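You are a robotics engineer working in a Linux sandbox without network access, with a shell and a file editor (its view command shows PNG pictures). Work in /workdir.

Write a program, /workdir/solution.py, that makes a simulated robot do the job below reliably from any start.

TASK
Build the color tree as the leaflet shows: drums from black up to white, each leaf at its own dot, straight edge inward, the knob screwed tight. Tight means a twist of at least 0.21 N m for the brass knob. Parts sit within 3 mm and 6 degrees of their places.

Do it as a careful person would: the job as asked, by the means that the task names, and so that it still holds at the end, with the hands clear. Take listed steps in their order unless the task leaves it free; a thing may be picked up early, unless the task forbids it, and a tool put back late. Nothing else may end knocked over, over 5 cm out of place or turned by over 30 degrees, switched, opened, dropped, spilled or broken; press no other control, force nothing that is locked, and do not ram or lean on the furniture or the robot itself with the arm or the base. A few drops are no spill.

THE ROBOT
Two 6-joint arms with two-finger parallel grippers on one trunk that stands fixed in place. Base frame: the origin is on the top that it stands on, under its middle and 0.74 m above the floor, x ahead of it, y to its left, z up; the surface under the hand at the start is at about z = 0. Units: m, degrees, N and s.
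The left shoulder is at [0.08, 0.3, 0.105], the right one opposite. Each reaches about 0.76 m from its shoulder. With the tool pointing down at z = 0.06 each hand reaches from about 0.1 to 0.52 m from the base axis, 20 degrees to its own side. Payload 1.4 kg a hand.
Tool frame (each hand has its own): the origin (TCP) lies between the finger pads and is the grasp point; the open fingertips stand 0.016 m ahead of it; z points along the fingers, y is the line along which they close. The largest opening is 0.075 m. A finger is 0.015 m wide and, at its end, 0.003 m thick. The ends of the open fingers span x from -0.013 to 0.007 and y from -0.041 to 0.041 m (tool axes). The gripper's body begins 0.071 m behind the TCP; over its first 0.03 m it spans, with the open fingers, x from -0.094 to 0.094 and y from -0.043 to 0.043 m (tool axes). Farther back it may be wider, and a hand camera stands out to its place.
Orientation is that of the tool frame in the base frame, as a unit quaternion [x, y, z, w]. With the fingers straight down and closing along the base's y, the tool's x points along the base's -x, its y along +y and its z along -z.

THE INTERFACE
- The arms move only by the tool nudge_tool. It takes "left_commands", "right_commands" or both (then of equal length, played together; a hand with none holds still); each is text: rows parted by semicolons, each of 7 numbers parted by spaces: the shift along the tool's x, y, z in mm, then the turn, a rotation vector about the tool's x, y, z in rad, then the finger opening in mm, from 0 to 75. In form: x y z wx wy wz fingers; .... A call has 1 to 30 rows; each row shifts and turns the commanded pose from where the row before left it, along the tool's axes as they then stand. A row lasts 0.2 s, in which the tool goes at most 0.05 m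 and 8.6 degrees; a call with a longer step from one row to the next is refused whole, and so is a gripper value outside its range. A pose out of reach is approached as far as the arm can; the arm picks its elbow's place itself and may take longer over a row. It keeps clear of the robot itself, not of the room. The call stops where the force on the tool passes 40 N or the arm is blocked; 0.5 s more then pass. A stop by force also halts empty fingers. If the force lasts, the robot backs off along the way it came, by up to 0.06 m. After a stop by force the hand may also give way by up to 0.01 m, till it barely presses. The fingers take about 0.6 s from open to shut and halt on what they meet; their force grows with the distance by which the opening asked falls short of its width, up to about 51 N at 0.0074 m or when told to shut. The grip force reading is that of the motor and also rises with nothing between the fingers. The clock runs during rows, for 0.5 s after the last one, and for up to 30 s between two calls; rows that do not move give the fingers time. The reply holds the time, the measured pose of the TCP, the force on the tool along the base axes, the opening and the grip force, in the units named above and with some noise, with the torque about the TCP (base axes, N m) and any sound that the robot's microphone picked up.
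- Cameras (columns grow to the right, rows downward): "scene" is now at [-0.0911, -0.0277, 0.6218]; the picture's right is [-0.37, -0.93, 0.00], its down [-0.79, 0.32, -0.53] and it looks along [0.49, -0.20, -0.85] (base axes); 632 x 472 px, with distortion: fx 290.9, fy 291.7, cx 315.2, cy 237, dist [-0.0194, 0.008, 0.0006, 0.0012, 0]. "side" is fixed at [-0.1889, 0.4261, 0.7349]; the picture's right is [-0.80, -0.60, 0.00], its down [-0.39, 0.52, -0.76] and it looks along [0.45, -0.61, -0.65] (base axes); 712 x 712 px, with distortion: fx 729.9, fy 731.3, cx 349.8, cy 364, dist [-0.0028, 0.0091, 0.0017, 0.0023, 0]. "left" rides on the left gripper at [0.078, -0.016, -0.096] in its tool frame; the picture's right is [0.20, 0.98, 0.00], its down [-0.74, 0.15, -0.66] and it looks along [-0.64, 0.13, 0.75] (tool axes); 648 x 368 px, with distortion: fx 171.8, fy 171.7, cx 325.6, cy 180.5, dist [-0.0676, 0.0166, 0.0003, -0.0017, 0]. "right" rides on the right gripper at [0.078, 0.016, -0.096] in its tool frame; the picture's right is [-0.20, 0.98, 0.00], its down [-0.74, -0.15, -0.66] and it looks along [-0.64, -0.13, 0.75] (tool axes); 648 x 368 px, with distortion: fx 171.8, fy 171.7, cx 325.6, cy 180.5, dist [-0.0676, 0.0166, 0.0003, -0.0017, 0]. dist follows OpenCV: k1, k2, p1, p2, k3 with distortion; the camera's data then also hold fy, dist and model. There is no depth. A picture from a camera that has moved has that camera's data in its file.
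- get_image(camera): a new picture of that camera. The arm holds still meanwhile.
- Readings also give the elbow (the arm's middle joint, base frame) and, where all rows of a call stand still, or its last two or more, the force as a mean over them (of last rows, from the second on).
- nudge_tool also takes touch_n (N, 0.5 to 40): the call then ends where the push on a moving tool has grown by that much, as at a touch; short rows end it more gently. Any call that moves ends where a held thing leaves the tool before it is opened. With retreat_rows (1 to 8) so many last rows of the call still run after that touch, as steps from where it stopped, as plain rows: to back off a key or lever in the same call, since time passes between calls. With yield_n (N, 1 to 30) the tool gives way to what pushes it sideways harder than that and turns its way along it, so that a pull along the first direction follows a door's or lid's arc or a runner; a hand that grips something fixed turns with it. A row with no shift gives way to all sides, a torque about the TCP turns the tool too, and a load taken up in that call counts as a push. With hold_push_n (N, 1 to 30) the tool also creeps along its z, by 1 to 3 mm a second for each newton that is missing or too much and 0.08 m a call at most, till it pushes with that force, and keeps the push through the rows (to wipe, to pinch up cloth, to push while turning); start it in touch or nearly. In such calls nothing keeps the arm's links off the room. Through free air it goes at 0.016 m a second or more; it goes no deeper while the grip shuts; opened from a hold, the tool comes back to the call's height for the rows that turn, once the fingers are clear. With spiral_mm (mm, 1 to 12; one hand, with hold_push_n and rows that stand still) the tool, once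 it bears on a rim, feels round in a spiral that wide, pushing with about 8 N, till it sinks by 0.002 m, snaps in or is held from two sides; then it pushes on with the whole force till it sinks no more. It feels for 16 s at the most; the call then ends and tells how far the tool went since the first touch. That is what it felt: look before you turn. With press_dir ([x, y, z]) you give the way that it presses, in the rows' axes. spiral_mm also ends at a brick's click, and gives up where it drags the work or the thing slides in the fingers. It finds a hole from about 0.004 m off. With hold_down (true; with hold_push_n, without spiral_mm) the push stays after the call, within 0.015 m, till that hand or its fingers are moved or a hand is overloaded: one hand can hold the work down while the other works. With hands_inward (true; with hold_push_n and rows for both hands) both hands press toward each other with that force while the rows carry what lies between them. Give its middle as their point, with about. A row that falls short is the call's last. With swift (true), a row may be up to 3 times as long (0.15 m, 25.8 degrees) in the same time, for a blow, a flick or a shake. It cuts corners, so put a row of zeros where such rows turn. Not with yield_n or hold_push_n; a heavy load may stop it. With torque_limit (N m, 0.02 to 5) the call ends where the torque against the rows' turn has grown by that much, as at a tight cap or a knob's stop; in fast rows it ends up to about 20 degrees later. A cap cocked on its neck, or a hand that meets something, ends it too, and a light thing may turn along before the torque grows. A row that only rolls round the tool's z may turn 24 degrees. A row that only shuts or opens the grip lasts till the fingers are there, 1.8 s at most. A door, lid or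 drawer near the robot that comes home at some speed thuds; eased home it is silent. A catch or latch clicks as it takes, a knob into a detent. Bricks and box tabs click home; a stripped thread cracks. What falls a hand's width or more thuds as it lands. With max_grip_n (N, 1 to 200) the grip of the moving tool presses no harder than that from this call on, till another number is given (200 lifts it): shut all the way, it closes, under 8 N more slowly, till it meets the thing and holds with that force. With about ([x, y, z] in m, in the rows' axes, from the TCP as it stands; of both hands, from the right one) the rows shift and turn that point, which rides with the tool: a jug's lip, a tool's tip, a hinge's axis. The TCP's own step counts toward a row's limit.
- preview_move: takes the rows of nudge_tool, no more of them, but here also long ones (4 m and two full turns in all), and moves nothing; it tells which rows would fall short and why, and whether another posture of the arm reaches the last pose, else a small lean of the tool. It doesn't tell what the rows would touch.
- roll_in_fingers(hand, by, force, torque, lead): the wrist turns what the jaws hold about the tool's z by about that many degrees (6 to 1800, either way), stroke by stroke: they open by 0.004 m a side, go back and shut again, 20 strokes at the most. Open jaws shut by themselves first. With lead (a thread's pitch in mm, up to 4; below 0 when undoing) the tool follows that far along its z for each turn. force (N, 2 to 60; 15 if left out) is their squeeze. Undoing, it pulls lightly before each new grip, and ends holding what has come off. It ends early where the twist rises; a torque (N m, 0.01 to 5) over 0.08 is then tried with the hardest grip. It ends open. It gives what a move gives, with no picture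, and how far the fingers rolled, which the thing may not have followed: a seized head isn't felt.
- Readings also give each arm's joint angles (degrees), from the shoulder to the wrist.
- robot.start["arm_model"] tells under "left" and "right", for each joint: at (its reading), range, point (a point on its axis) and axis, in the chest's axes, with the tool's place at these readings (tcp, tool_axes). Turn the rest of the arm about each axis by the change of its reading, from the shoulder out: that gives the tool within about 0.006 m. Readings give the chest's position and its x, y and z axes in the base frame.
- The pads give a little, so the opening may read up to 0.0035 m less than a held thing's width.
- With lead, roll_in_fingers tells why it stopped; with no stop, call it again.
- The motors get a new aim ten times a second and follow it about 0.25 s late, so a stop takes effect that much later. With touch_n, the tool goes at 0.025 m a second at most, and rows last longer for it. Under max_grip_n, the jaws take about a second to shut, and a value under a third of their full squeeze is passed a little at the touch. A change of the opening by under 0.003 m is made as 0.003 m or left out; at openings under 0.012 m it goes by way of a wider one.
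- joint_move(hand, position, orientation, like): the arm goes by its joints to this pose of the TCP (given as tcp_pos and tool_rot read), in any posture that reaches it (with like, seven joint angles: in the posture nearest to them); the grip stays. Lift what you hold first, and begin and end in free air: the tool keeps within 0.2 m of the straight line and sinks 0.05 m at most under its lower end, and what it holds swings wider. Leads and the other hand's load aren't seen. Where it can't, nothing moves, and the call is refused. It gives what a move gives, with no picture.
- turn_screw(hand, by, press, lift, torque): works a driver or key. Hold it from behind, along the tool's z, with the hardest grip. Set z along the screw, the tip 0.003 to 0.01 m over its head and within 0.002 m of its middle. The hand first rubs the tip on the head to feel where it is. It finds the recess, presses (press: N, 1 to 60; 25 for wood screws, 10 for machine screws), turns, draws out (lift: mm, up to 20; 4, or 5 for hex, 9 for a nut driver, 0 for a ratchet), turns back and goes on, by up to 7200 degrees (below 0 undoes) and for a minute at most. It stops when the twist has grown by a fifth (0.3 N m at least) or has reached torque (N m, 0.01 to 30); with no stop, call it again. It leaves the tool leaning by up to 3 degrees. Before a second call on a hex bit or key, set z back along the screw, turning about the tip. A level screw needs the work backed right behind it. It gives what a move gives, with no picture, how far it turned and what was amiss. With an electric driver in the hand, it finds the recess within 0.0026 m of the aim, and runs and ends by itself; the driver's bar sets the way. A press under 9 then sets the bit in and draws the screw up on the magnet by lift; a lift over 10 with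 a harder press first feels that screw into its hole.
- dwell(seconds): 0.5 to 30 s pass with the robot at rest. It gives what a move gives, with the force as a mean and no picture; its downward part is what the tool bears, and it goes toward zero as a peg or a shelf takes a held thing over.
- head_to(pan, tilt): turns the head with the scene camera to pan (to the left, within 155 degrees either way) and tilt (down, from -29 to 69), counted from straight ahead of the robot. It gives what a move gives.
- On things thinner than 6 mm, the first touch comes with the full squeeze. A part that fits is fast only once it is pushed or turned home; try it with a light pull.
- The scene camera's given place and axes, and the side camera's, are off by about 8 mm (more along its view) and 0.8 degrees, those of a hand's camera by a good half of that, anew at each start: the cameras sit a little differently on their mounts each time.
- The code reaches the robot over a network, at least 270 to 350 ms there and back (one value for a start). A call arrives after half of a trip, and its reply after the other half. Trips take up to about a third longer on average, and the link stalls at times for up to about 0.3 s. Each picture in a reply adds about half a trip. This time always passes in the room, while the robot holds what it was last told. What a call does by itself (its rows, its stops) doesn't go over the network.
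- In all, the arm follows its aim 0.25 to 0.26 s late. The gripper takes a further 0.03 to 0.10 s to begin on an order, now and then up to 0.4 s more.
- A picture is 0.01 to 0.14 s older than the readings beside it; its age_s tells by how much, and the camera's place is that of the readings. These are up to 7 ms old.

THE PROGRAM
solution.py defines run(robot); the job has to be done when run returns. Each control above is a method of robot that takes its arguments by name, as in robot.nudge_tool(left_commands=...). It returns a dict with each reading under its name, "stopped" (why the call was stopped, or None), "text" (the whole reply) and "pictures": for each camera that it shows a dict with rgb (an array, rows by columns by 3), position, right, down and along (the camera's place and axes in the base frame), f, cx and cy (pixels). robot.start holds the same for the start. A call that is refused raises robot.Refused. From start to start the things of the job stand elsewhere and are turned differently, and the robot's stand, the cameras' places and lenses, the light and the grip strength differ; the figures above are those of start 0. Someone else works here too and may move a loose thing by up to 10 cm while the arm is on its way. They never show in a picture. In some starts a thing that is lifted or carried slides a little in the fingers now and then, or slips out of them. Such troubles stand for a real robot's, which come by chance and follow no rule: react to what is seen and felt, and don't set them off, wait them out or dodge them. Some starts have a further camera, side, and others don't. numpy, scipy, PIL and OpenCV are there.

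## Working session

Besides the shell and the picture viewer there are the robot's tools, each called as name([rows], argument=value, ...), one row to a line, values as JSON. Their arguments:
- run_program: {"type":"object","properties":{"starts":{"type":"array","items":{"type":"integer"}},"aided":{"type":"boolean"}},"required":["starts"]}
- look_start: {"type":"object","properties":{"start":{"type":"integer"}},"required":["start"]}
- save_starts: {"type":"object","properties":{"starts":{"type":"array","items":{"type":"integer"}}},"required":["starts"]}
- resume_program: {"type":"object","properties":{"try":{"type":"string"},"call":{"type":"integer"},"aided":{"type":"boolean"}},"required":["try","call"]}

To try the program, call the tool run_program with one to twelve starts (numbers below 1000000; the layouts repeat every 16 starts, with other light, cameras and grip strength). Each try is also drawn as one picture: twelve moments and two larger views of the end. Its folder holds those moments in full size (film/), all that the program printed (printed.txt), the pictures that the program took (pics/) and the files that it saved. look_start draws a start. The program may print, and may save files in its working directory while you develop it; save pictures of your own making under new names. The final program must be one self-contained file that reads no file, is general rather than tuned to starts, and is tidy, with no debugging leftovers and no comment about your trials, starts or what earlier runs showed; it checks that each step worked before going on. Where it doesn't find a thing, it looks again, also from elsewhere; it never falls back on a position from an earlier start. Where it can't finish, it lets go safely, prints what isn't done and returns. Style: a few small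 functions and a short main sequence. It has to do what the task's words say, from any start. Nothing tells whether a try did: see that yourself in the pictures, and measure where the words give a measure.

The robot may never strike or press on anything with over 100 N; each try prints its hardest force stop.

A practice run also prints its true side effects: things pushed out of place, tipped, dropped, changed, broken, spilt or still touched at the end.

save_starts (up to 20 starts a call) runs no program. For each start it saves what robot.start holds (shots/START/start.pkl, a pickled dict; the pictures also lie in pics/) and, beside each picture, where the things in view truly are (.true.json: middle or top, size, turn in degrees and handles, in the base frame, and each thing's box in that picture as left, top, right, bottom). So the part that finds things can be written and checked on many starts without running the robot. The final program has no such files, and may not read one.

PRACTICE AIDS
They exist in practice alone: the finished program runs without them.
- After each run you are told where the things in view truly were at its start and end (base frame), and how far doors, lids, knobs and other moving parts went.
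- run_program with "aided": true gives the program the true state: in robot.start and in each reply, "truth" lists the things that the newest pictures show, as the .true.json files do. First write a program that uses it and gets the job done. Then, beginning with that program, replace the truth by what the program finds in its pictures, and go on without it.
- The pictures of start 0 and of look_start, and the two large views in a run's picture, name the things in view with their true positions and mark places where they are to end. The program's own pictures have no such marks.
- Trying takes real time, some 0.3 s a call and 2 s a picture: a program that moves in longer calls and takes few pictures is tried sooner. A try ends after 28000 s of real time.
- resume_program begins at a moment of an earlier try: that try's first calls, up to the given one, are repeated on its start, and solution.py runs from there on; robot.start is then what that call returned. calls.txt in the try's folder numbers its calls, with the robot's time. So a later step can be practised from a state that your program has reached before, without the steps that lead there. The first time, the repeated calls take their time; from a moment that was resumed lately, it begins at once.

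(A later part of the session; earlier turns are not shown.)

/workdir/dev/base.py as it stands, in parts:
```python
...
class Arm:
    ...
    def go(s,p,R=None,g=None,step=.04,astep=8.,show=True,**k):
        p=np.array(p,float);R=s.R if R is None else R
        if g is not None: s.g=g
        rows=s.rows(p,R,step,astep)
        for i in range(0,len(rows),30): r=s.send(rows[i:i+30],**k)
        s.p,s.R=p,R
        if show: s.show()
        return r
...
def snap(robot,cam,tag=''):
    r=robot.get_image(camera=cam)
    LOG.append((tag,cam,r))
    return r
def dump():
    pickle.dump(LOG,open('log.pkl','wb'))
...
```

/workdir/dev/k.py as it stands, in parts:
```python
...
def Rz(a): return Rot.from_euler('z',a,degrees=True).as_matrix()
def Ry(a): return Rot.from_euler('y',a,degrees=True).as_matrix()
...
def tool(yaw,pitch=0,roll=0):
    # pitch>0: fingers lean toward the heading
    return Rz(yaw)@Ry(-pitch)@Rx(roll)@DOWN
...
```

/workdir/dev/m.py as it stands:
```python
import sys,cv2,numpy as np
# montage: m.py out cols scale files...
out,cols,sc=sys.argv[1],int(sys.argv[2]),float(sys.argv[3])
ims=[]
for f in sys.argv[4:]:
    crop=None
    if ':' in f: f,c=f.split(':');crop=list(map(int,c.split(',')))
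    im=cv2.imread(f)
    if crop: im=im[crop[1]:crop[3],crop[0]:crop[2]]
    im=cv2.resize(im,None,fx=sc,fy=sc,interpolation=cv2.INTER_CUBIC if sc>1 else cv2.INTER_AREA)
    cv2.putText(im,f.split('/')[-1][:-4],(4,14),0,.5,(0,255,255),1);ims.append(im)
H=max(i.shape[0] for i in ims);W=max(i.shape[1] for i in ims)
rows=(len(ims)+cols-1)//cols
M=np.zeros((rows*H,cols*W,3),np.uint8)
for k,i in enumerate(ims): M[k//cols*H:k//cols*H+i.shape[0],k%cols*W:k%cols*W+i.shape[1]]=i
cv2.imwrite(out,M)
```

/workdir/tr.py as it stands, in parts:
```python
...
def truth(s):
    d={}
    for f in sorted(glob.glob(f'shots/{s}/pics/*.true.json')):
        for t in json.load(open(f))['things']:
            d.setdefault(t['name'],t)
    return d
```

View /workdir/v/a.png

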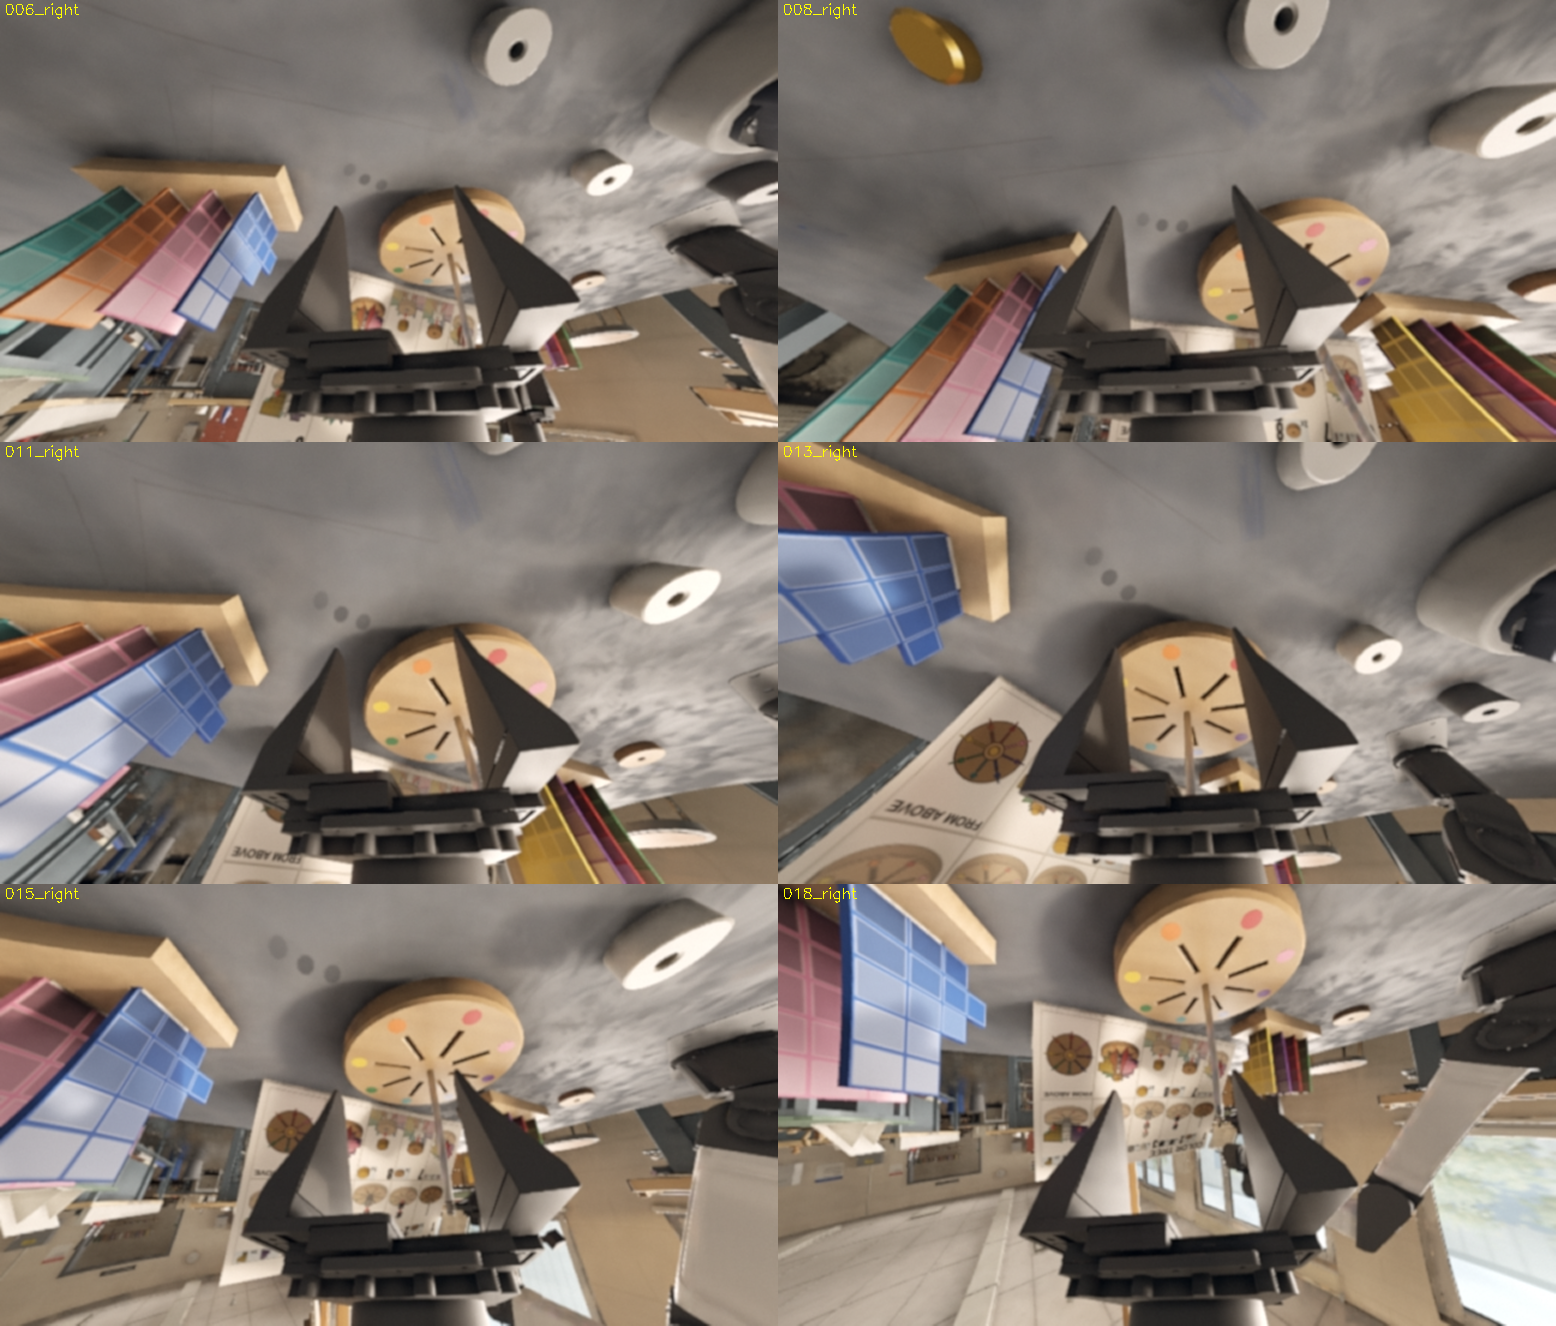

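```bash
cd /workdir
cat > dev/cam.py <<'E'
import numpy as np, cv2
class Cam:
    def __init__(s,pic):
        s.rgb=pic['rgb']
        s.K=np.array([[pic['f'],0,pic['cx']],[0,pic.get('fy',pic['f']),pic['cy']],[0,0,1.]])
        s.d=np.array(pic.get('dist',np.zeros(5)),float)
        R=np.array([pic['right'],pic['down'],pic['along']],float).T
        u,_,v=np.linalg.svd(R)
        s.T=np.eye(4);s.T[:3,:3]=u@v;s.T[:3,3]=pic['position']
    def pc(s,P):
        x,y=P[...,0]/P[...,2],P[...,1]/P[...,2]
        k1,k2,p1,p2,k3=s.d
        r=x*x+y*y;g=1+r*(k1+r*(k2+r*k3))
        u=x*g+2*p1*x*y+p2*(r+2*x*x);v=y*g+p1*(r+2*y*y)+2*p2*x*y
        return np.stack([u*s.K[0,0]+s.K[0,2],v*s.K[1,1]+s.K[1,2]],-1)
    def proj(s,P,T=None):
        T=s.T if T is None else T
        return s.pc((np.asarray(P)-T[:3,3])@T[:3,:3])
    def sample(s,P,T=None):
        uv=s.proj(P,T).astype(np.float32)
        return cv2.remap(s.rgb,uv[...,0],uv[...,1],cv2.INTER_CUBIC)
E
python3 -c "
import sys;sys.path.insert(0,'dev')
from cam import *;from tr import *;from k import *
L=pickle.load(open('runs/004_start3/log.pkl','rb'))
print(L[0][2].keys(),L[0][2]['text'])
ims=[]
for s in (0,2,3,6,9,13):
    st=pickle.load(open(f'shots/{s}/start.pkl','rb'));f=truth(s)['color tree foot']
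    c=Cam(st['pictures']['side'])
    g=np.arange(-130,130,.5)*.001
    X,Y=np.meshgrid(g,-g)
    P=np.stack([X,Y,X*0+.024],-1)@Rz(f['yaw']).T+[*f['centre'][:2],0]
    ims.append(c.sample(P)[...,::-1])
cv2.imwrite('v/a.png',np.vstack([np.hstack(ims[:3]),np.hstack(ims[3:])]))
"
```

```text
dict_keys(['stopped', 'text', 'taken', 'truth', 'pictures']) taken
```

View /workdir/v/a.png

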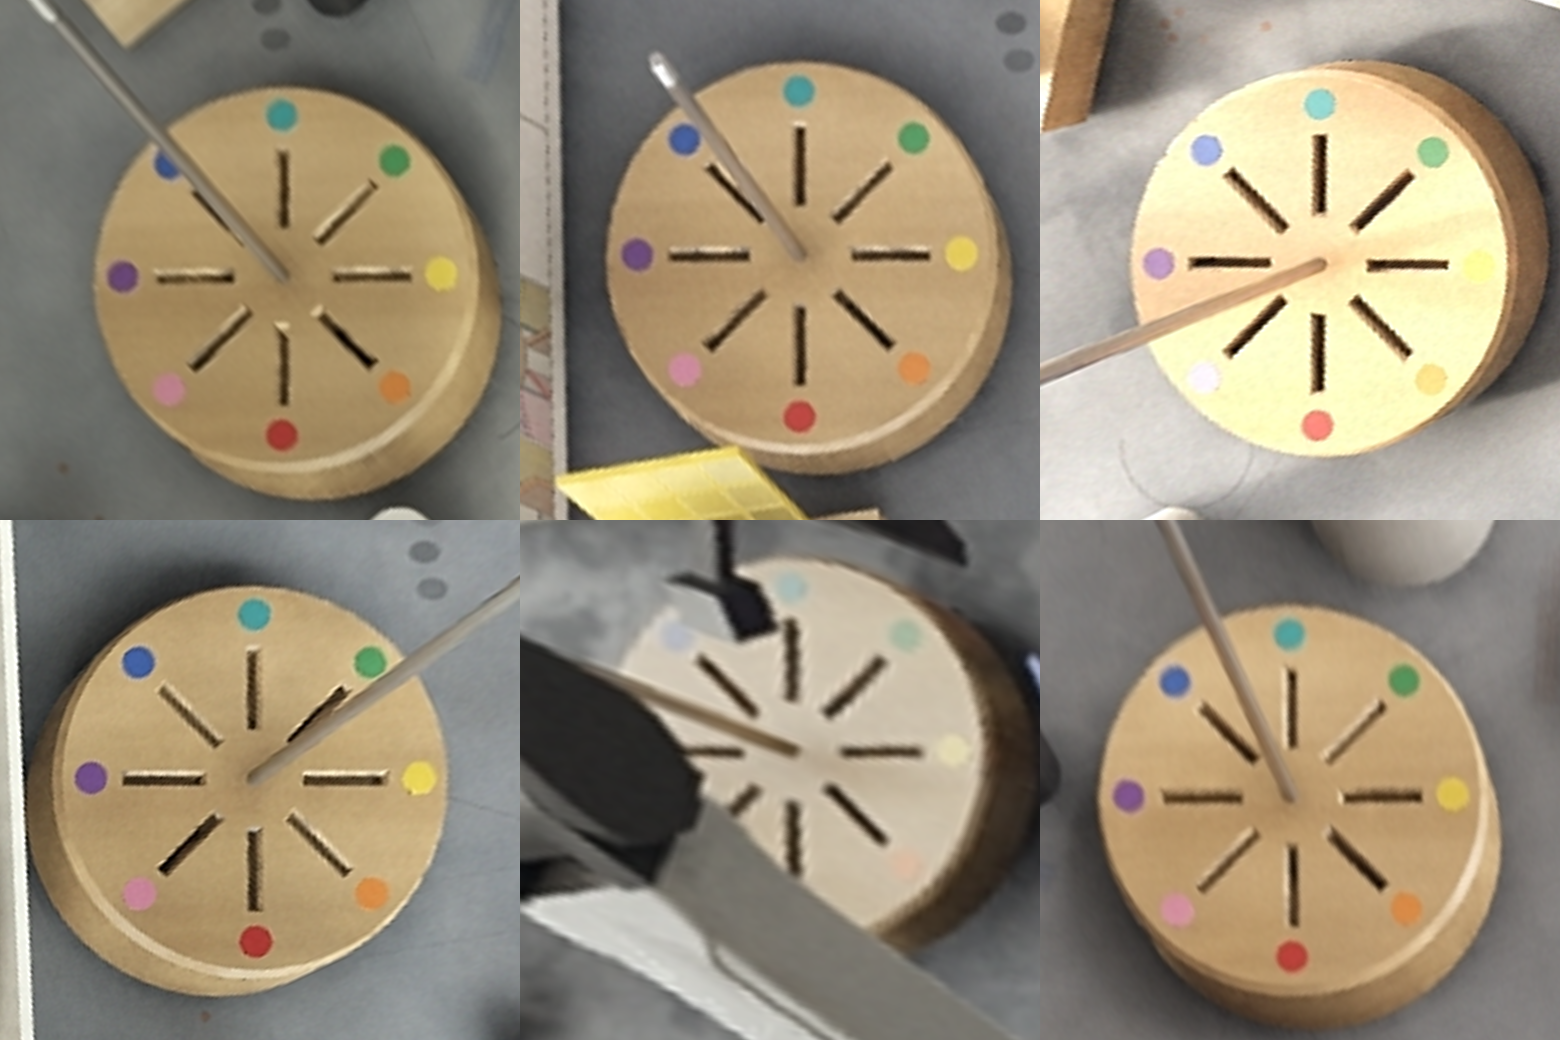

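```bash
cd /workdir; cat > dev/e3.py <<'E'
def tru(r,name):
    return [(t['centre'],t['yaw'],t['tilt'],t['foot_top_z']) for t in r['truth'] if name in t['name']]
def run(robot):
    L,R=Arm(robot,'left'),Arm(robot,'right')
    T={t['name']:t for t in robot.start['truth']}
    R.go([.25,-.55,.2],tool(-30,30))
    L.go([.3,.3,.2],tool(0,30))
    L.go([.15,.15,.2],tool(-60,30))
    for name in ['blue','pink','orange','teal']:
        t=T[name+' hue leaf'];y=t['yaw'];u=Rz(y)[:,0]
        c=np.array(t['centre'])-u*(t['size'][0]/2-.021);c[2]=.128
        R.go(c+[0,0,.07],tool(y,25),g=30)
        snap(robot,'right','pre')
        R.go(c);snap(robot,'right','at')
        R.go(c,g=0);R.go(c)
        print(tru(snap(robot,'right','held'),name))
        R.go(c+[0,0,.05],step=.02)
        print(tru(snap(robot,'right','up'),name))
        R.go(c+[0,0,.15],tool(y,40))
        R.go([.28,-.2,.26],tool(30,40))
        L.go([.18,-.02,.2],tool(-60,35))
        print(tru(snap(robot,'left','show'),name));snap(robot,'side','show');snap(robot,'right','show')
        L.go([.15,.15,.2],tool(-60,30))
        R.go([.2,-.5,.2],tool(-30,40))
        R.go([.1,-.6-.03*len(name),.14],tool(-70,25))
        r=R.go(R.p,g=40);print(r['text'][-300:])
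        R.go([.25,-.55,.25],tool(-30,35))
    dump()
E
cat dev/k.py dev/base.py dev/e3.py > solution.py
```

```text
(no output)
```

run_program(starts=[2], aided=true)

```text
start 2: the program ran to its end; ended at 110 s after 83 calls; force stops 1, the hardest at 40 N; side effects: ct blue on the floor; ct pink on the floor; ct orange on the floor; picture: runs/005_start2/film.png
truly, at the start (base frame, m): color tree foot middle [0.401, -0.156, 0.087], turned 179.0 degrees; black drum middle [0.2, -0.158, 0.016], turned -107.0 degrees; dark grey drum middle [0.168, 0.097, 0.014], turned 144.0 degrees; light grey drum middle [0.24, -0.275, 0.016], turned -3.0 degrees; white drum middle [0.2, -0.039, 0.015], turned -178.0 degrees; green hue leaf middle [0.401, 0.142, 0.075], turned 8.0 degrees; red hue leaf middle [0.408, 0.096, 0.076], turned 8.0 degrees; purple hue leaf middle [0.414, 0.051, 0.076], turned 8.0 degrees; yellow hue leaf middle [0.421, 0.005, 0.075], turned 8.0 degrees; blue hue leaf middle [0.378, -0.362, 0.076], turned -2.0 degrees; pink hue leaf middle [0.376, -0.408, 0.075], turned -2.0 degrees; orange hue leaf middle [0.374, -0.454, 0.075], turned -2.0 degrees; teal hue leaf middle [0.361, -0.499, 0.075], turned -2.0 degrees; top disc middle [0.177, 0.209, 0.007], turned 155.0 degrees; brass knob middle [0.219, -0.423, 0.009], turned -82.0 degrees; leaf holder middle [0.39, 0.071, 0.012], turned -82.0 degrees
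truly, at the end (base frame, m): color tree foot middle [0.401, -0.156, 0.087], turned 179.0 degrees; black drum middle [0.2, -0.158, 0.016], turned -107.0 degrees; dark grey drum middle [0.168, 0.097, 0.014], turned 144.0 degrees; light grey drum middle [0.24, -0.275, 0.016], turned -3.0 degrees; white drum middle [0.2, -0.039, 0.015], turned -178.0 degrees; green hue leaf middle [0.401, 0.142, 0.075], turned 8.0 degrees; red hue leaf middle [0.408, 0.096, 0.076], turned 8.0 degrees; purple hue leaf middle [0.414, 0.051, 0.076], turned 8.0 degrees; yellow hue leaf middle [0.421, 0.005, 0.075], turned 8.0 degrees; teal hue leaf middle [0.362, -0.499, 0.075], turned -2.0 degrees; top disc middle [0.177, 0.209, 0.007], turned 155.0 degrees; brass knob middle [0.219, -0.423, 0.009], turned -82.0 degrees; leaf holder middle [0.353, -0.43, 0.012], turned -92.0 degrees; leaf holder middle [0.39, 0.071, 0.012], turned -82.0 degrees
easured one []
 right t=82.1 cmd [ 0.1  -0.78  0.14] err [30.7 64.7 12.7] [ 0.3 -3.9  9.4] F [1.4, 2.7, 0.5] w 0.0399 None []
, -19.4]
right_elbow: [0.0729, -0.414, 0.352]
right joints allow a turn about the tool's z of: [140.0, -100.0]
chest position: [0.0001, 0.0001, 0.105]
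chest axes: [[1.0, 0.0, 0.0], [0.0, 1.0, -0.0001], [0.0, 0.0001, 1.0]]
head pan, tilt: [-14.2, 57.3]
heard: thud
stops so far: 1, the hardest at 40 N
 right t=84.6 cmd [ 0.25 -0.55  0.25] err [-16.4  71.1   5.7] [-1.4 -2.1  7.5] F [0.6, -0.6, 0.0] w 0.0401 None []
 right t=86.2 cmd [ 0.3505 -0.4986  0.198 ] err [-27.3  85.    8.8] [-0.9 -1.8  7.2] F [-1.3, -0.8, 0.0] w 0.0302 None []
 right t=87.9 cmd [ 0.3505 -0.4986  0.128 ] err [-19.5  82.1   9.3] [-1.3 -2.1  7.6] F [1.5, -1.2, 1.3] w 0.0302 None []
 right t=89.6 cmd [ 0.3505 -0.4986  0.128 ] err [-19.6  82.2   9.3] [-1.3 -2.1  7.6] F [1.8, -0.8, 0.6] w 0.0 None []
 right t=90.7 cmd [ 0.3505 -0.4986  0.128 ] err [-19.6  82.3   9.2] [-1.3 -2.   7.6] F [0.3, -0.6, 0.7] w 0.0 None []
[([0.362, -0.499, 0.075], -2.0, 1, [0.009, 0.142])]
 right t=92.6 cmd [ 0.3505 -0.4986  0.178 ] err [-23.4  84.6   7.4] [-1.4 -2.2  7.6] F [-0.7, 0.1, -1.0] w 0.0 None []
[([0.362, -0.499, 0.075], -2.0, 1, [0.009, 0.142])]
 right t=94.5 cmd [ 0.3505 -0.4986  0.278 ] err [-23.9  85.2   5.8] [-1.6 -1.1  7.3] F [-0.5, 0.8, -1.0] w 0.0 None []
 right t=97.0 cmd [ 0.28 -0.2   0.26] err [-66.4  71.8  -2.6] [-2.1 -1.7  8.1] F [0.6, -2.0, -0.7] w 0.0 None []
 left t=98.8 cmd [ 0.18 -0.02  0.2 ] err [-2.3  2.1  1.5] [ 0.3  0.1 -0.4] F [-0.4, 0.4, -2.0] w 0.075 None []
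[([0.362, -0.499, 0.075], -2.0, 1, [0.009, 0.142])]
 left t=102.0 cmd [0.15 0.15 0.2 ] err [ 0.5 -6.6  6.8] [-1.  -1.4  0.3] F [-0.7, -0.6, 0.6] w 0.075 None []
 right t=104.4 cmd [ 0.2 -0.5  0.2] err [-25.1  67.2   7.5] [-2.2 -1.9  7.4] F [-0.1, 0.7, 1.8] w 0.0 None []
 right t=106.7 cmd [ 0.1  -0.72  0.14] err [11.  54.9  9.8] [-1.8 -2.2  8.3] F [0.4, 1.4, -1.0] w 0.0 None []
 right t=108.1 cmd [ 0.1  -0.72  0.14] err [10.2 54.6  9.7] [-1.8 -2.2  8.2] F [-0.2, 0.9, -0.7] w 0.0399 None []
, 93.0, 54.9, 78.3, -20.3]
right_elbow: [0.0639, -0.351, 0.3671]
right joints allow a turn about the tool's z of: [140.0, -100.0]
chest position: [0.0001, 0.0001, 0.105]
chest axes: [[1.0, 0.0, 0.0], [0.0, 1.0, 0.0], [0.0, 0.0, 1.0]]
head pan, tilt: [-14.2, 57.3]
stops so far: 1, the hardest at 40 N
 right t=110.4 cmd [ 0.25 -0.55  0.25] err [-19.5  73.4   4.9] [-1.4 -2.1  7.6] F [0.8, -0.9, -1.3] w 0.0399 None []
```

```bash
cd /workdir; grep -v -e chest -e head\ pan -e elbow -e 'joints allow' runs/005_start2/printed.txt | head -62 | cut -c1-220 | grep -v '^ left'; ls runs/005_start2/pics/*.png | xargs -n1 basename | tr '\n' ' '
```

```text
 right t=1.9 cmd [ 0.25 -0.55  0.2 ] err [-2.  -3.3  0. ] [0.2 0.7 0.1] F [1.1, -1.4, 1.2] w 0.075 None []
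 right t=8.0 cmd [ 0.357  -0.3613  0.198 ] err [-2.5  1.3 -0.6] [ 0.3 -0.2  0.2] F [-1.3, -0.2, -1.1] w 0.0307 None []
 right t=9.7 cmd [ 0.357  -0.3613  0.128 ] err [ 0.7  0.8 -0.4] [0.5 0.6 0.2] F [1.5, -0.9, 1.0] w 0.0307 None []
 right t=11.4 cmd [ 0.357  -0.3613  0.128 ] err [ 0.4 -1.2 -0.4] [-0.   0.5  0.1] F [1.5, -0.8, -0.9] w 0.0032 None []
 right t=12.5 cmd [ 0.357  -0.3613  0.128 ] err [ 0.4 -1.3 -0.4] [-0.   0.5  0.1] F [1.4, -1.1, 1.0] w 0.0032 None []
[([0.377, -0.362, 0.076], -1.0, 1, [0.01, 0.142])]
 right t=14.4 cmd [ 0.357  -0.3613  0.178 ] err [-1.  -0.6 -1.5] [-0.2  0.2 -0. ] F [-2.3, -0.8, -1.4] w 0.0032 None []
[([0.376, -0.362, 0.125], -1.0, 1, [0.059, 0.192])]
 right t=16.3 cmd [ 0.357  -0.3613  0.278 ] err [ 1.  -2.1 -6. ] [ 0.1  1.1 -0.3] F [-0.9, 0.6, -2.1] w 0.0032 None []
 right t=18.2 cmd [ 0.28 -0.2   0.26] err [-0.2  0.9  2.8] [0.1 0.3 0.3] F [0.0, -0.2, -0.1] w 0.0032 None []
[([0.305, -0.18, 0.218], 32.0, 15, [0.143, 0.293])]
 right t=25.9 cmd [ 0.2 -0.5  0.2] err [-2.8  3.8  2. ] [0.1 0.1 0.7] F [0.0, 0.4, 0.0] w 0.0032 None []
 right t=28.1 cmd [ 0.1  -0.72  0.14] err [0.5 3.4 0.6] [-0.3 -0.4  0.8] F [-0.7, 3.3, -2.2] w 0.0032 None []
 right t=29.4 cmd [ 0.1  -0.72  0.14] err [8.3 8.9 2. ] [ 0.9 -1.2  1.8] F [0.9, 4.0, 0.5] w 0.0399 None []
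 angles: [-85.0, 19.1, 0.0, 78.9, 58.6, 81.8, -14.8]
heard: thud
 right t=31.6 cmd [ 0.25 -0.55  0.25] err [-1.  -3.5 -8.7] [ 0.8  0.7 -0.5] F [0.0, -0.6, 0.7] w 0.0401 None []
 right t=33.6 cmd [ 0.355  -0.4073  0.198 ] err [-3.9  1.1  1.6] [ 0.3 -0.1  0.1] F [-0.2, 0.1, -0.5] w 0.0302 None []
 right t=35.4 cmd [ 0.355  -0.4073  0.128 ] err [-0.7 -1.2 -0.4] [0.6 0.5 0. ] F [1.7, -0.5, 1.4] w 0.0302 None []
 right t=37.1 cmd [ 0.355  -0.4073  0.128 ] err [-0.8 -2.3 -0.4] [ 0.3  0.6 -0. ] F [1.4, -0.5, 1.0] w 0.0032 None []
 right t=38.2 cmd [ 0.355  -0.4073  0.128 ] err [-0.9 -2.4 -0.4] [ 0.3  0.6 -0. ] F [1.1, -1.6, 1.5] w 0.0032 None []
[([0.376, -0.409, 0.075], -1.0, 2, [0.009, 0.142])]
 right t=40.1 cmd [ 0.355  -0.4073  0.178 ] err [-2.8 -1.6 -1.9] [ 0.   0.2 -0.1] F [-0.8, -0.3, -0.6] w 0.0032 None []
[([0.374, -0.408, 0.124], -1.0, 1, [0.058, 0.191])]
 right t=42.1 cmd [ 0.355  -0.4073  0.278 ] err [-0.9 -2.1 -4.4] [ 0.2  1.  -0.1] F [1.1, -0.2, 0.4] w 0.0032 None []
 right t=44.1 cmd [ 0.28 -0.2   0.26] err [-2.  -0.3 -0.6] [0.2 0.9 0.6] F [0.3, -0.5, -0.6] w 0.0032 None []
[([0.303, -0.181, 0.214], 32.0, 13, [0.14, 0.288])]
 right t=52.2 cmd [ 0.2 -0.5  0.2] err [-2.7  0.9  2.1] [0.2 0.3 0.3] F [0.5, 0.6, -1.3] w 0.0032 None []
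 right t=54.5 cmd [ 0.1  -0.72  0.14] err [-0.6  2.1  0.8] [-0.1 -0.2  0.7] F [-0.4, 3.1, -1.9] w 0.0032 None []
 right t=55.8 cmd [ 0.1  -0.72  0.14] err [7.8 8.7 3. ] [ 1.3 -0.8  2. ] F [2.7, 4.5, 2.4] w 0.0399 None []
oint angles: [-85.0, 19.7, 0.0, 77.8, 59.6, 82.0, -15.0]
 right t=58.0 cmd [ 0.25 -0.55  0.25] err [-0.6 -3.4 -8.1] [ 1.   0.9 -0.6] F [0.0, -0.2, -0.1] w 0.0401 None []
 right t=59.8 cmd [ 0.353  -0.4533  0.198 ] err [-3.1  1.  -1.3] [ 0.7  0.  -0.4] F [-0.7, 0.9, -0.5] w 0.0302 None []
 right t=61.5 cmd [ 0.353  -0.4533  0.128 ] err [ 0.2 -0.7 -1.4] [ 1.   0.5 -0.3] F [2.1, -1.7, 1.3] w 0.0302 None []
 right t=63.2 cmd [ 0.353  -0.4533  0.128 ] err [ 0.4 -1.3 -1.6] [ 0.5  0.6 -0.4] F [0.4, -1.3, 0.8] w 0.0032 None []
 right t=64.3 cmd [ 0.353  -0.4533  0.128 ] err [ 0.4 -1.4 -1.6] [ 0.4  0.6 -0.4] F [0.9, -1.2, 0.1] w 0.0032 None []
[([0.374, -0.455, 0.075], -1.0, 2, [0.009, 0.142])]
 right t=66.4 cmd [ 0.353  -0.4533  0.178 ] err [-2.5  0.4 -3.9] [ 0.4  0.6 -0.3] F [-1.5, 1.0, -2.0] w 0.0032 None []
[([0.371, -0.453, 0.123], -1.0, 2, [0.056, 0.19])]
 right t=68.4 cmd [ 0.353  -0.4533  0.278 ] err [ 0.9 -0.6 -7.6] [ 0.2  1.5 -0.1] F [-0.2, 0.2, -2.6] w 0.0032 None []
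 right t=70.7 cmd [ 0.28 -0.2   0.26] err [-2.4  1.   0.9] [-0.1  1.   0.2] F [1.2, 0.0, 2.4] w 0.0032 None []
[([0.301, -0.181, 0.216], 32.0, 13, [0.142, 0.29])]
 right t=78.3 cmd [ 0.2 -0.5  0.2] err [-0.3  4.1  0.7] [0.2 0.1 0.5] F [-0.9, 0.4, -0.9] w 0.0032 None []
 right t=80.8 cmd [ 0.1  -0.78  0.14] err [18.4 53.8 11.6] [-1.3 -2.3  7.6] F [0.5, -2.6, 0.9] w 0.0032 stopped in row 8 (right hand): the force on the tool passed its limit at 40 N (the readings are from after the stop)
 right t=82.1 cmd [ 0.1  -0.78  0.14] err [30.7 64.7 12.7] [ 0.3 -3.9  9.4] F [1.4, 2.7, 0.5] w 0.0399 None []
, -19.4]
heard: thud
stops so far: 1, the hardest at 40 N
 right t=84.6 cmd [ 0.25 -0.55  0.25] err [-16.4  71.1   5.7] [-1.4 -2.1  7.5] F [0.6, -0.6, 0.0] w 0.0401 None []
 right t=86.2 cmd [ 0.3505 -0.4986  0.198 ] err [-27.3  85.    8.8] [-0.9 -1.8  7.2] F [-1.3, -0.8, 0.0] w 0.0302 None []
 right t=87.9 cmd [ 0.3505 -0.4986  0.128 ] err [-19.5  82.1   9.3] [-1.3 -2.1  7.6] F [1.5, -1.2, 1.3] w 0.0302 None []
 right t=89.6 cmd [ 0.3505 -0.4986  0.128 ] err [-19.6  82.2   9.3] [-1.3 -2.1  7.6] F [1.8, -0.8, 0.6] w 0.0 None []
 right t=90.7 cmd [ 0.3505 -0.4986  0.128 ] err [-19.6  82.3   9.2] [-1.3 -2.   7.6] F [0.3, -0.6, 0.7] w 0.0 None []
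[([0.362, -0.499, 0.075], -2.0, 1, [0.009, 0.142])]
000_left.png 000_right.png 000_scene.png 000_side.png 006_right.png 008_right.png 012_right.png 014_right.png 019_left.png 020_side.png 021_right.png 030_right.png 033_right.png 036_right.png 038_right.png 044_left.png 045_side.png 046_right.png 055_right.png 057_right.png 061_right.png 063_right.png 068_left.png 069_side.png 070_right.png 080_right.png 082_right.png 085_right.png 088_right.png 093_left.png 094_side.png 095_right.png 
```

```bash
cd /workdir; P=runs/005_start2/pics; python3 dev/m.py v/a.png 2 1.2 $P/006_right.png $P/008_right.png $P/014_right.png $P/019_left.png $P/021_right.png $P/044_left.png;  python3 dev/m.py v/b.png 3 1.5 $P/020_side.png:250,100,600,480 $P/045_side.png:250,100,600,480 $P/069_side.png:250,100,600,480
```

```text
(no output)
```

View /workdir/v/a.png

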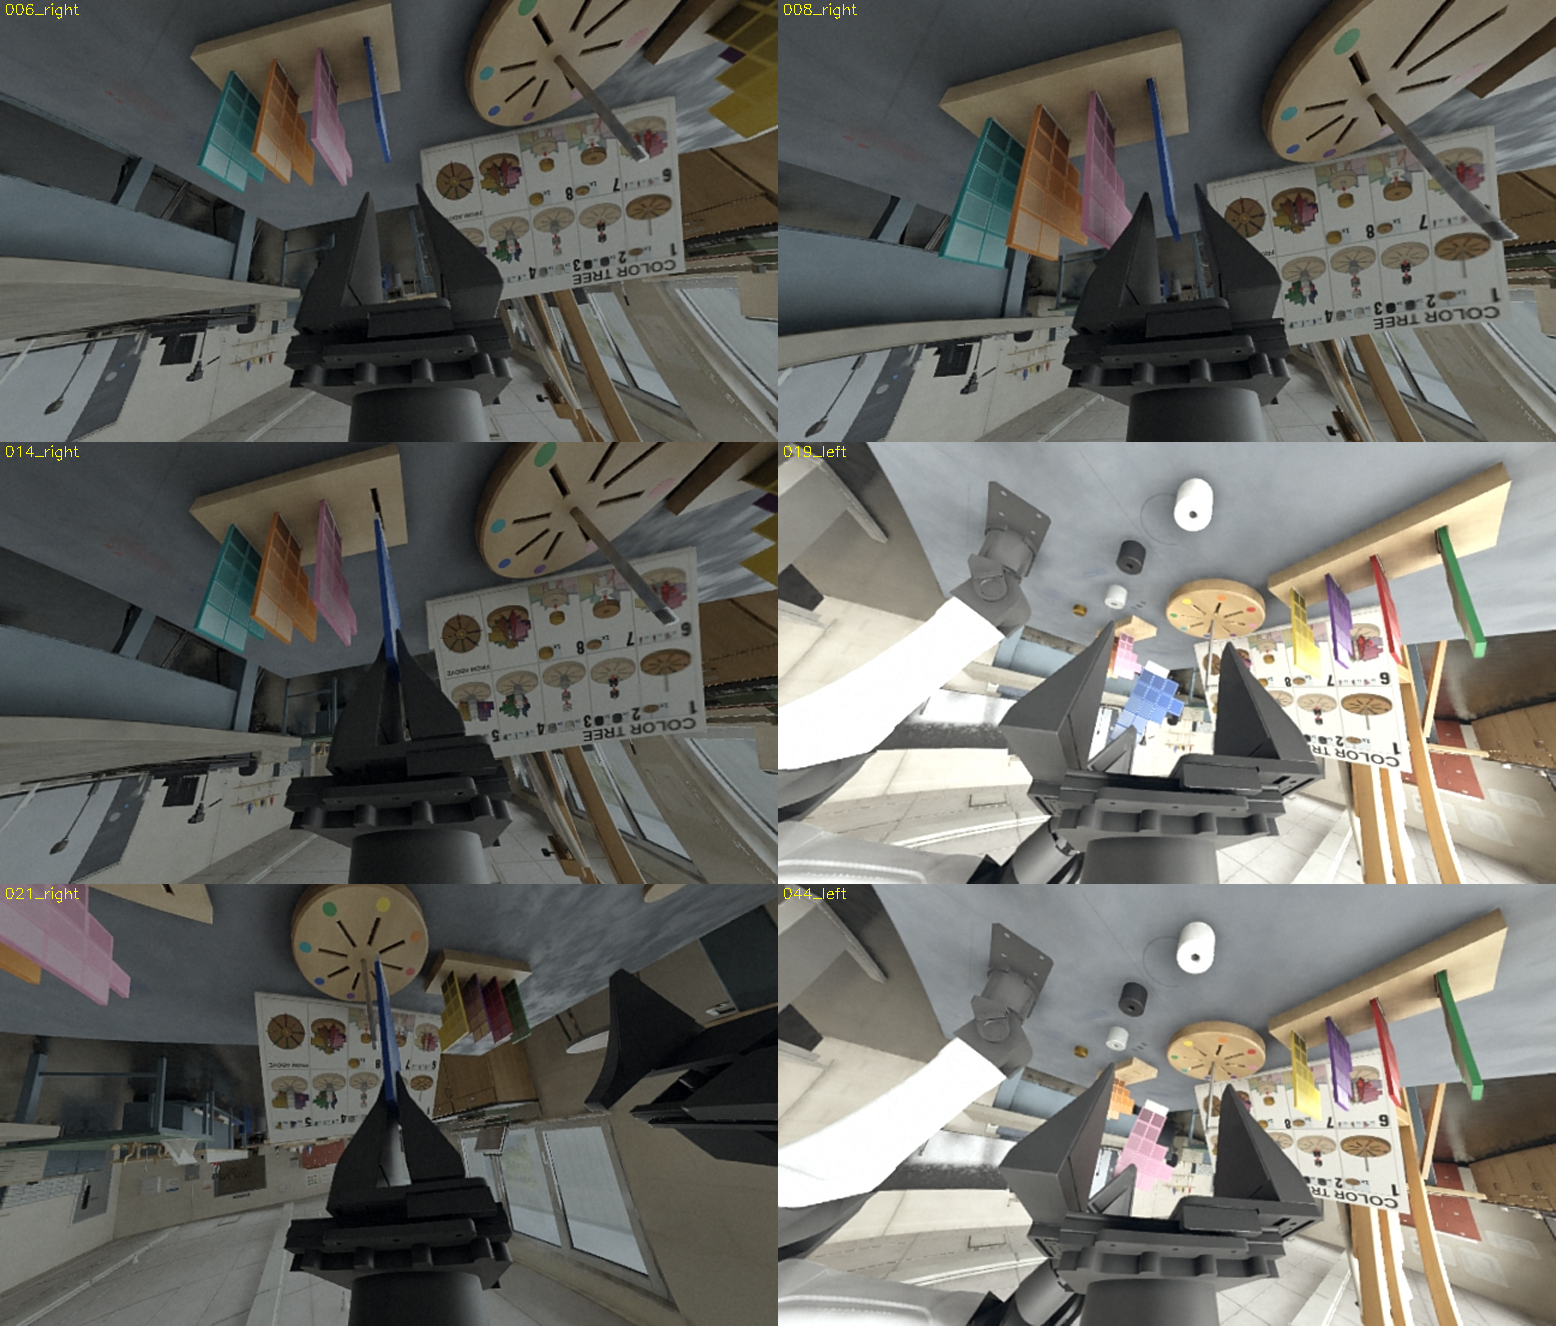

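View /workdir/v/b.png

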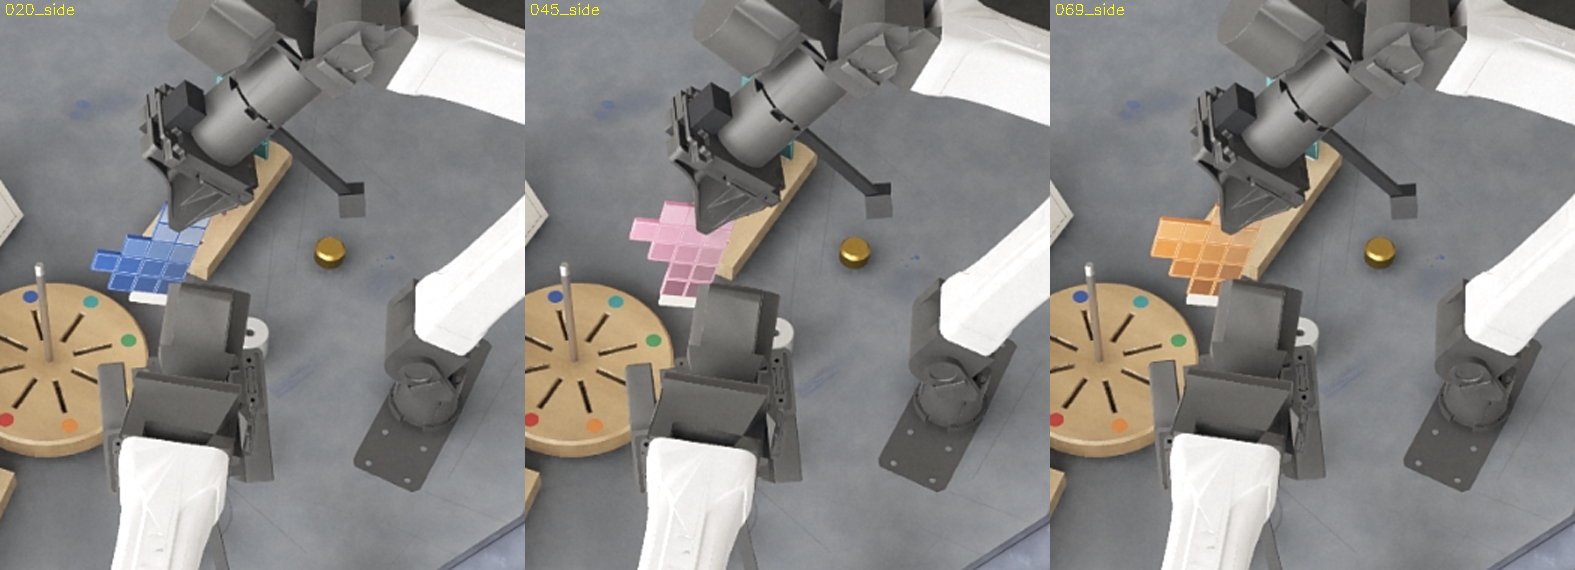

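```bash
cd /workdir; python3 -c "
import sys;sys.path.insert(0,'dev')
from cam import *;from tr import *;from k import *
def rect(c,t,tilt=0):
    gx=np.arange(-15,100,.6)*.001;gz=np.arange(155,-5,-.6)*.001
    X,Z=np.meshgrid(gx,gz)
    P=np.stack([X-t['size'][0]/2,X*0,Z-.076],-1)@(Rz(t['yaw'])@Ry(-tilt)).T+t['centre']
    return c.sample(P)[...,::-1].copy()
rows=[]
for n in 'green red purple yellow blue pink orange teal'.split():
    c=[]
    for s in range(16):
        st=pickle.load(open(f'shots/{s}/start.pkl','rb'));t=truth(s)[n+' hue leaf']
        cam=Cam(st['pictures']['side'])
        v=cam.T[:3,3]-t['centre'];c.append((-abs(v@Rz(t['yaw'])[:,1])/(v@v),s,rect(cam,t)))
    c.sort(key=lambda a:a[0])
    rows.append(np.vstack([a[2] for a in c[:3]]))
L=pickle.load(open('runs/005_start2/log.pkl','rb'))
ims=[]
for (tag,cam,r),n in zip([l for l in L if l[:2]==('show','left')],['blue','pink','orange']):
    t=[t for t in r['truth'] if n in t['name']][0]
    ims.append(rect(Cam(r['pictures'][cam]),t,t['tilt']))
for (tag,cam,r),n in zip([l for l in L if l[:2]==('show','side')],['blue','pink','orange']):
    t=[t for t in r['truth'] if n in t['name']][0]
    ims.append(rect(Cam(r['pictures'][cam]),t,t['tilt']))
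ims+=[ims[0]*0]*2
cv2.imwrite('v/a.png',np.vstack([np.hstack(rows),np.hstack(ims)]))
"
```

```text
(no output)
```

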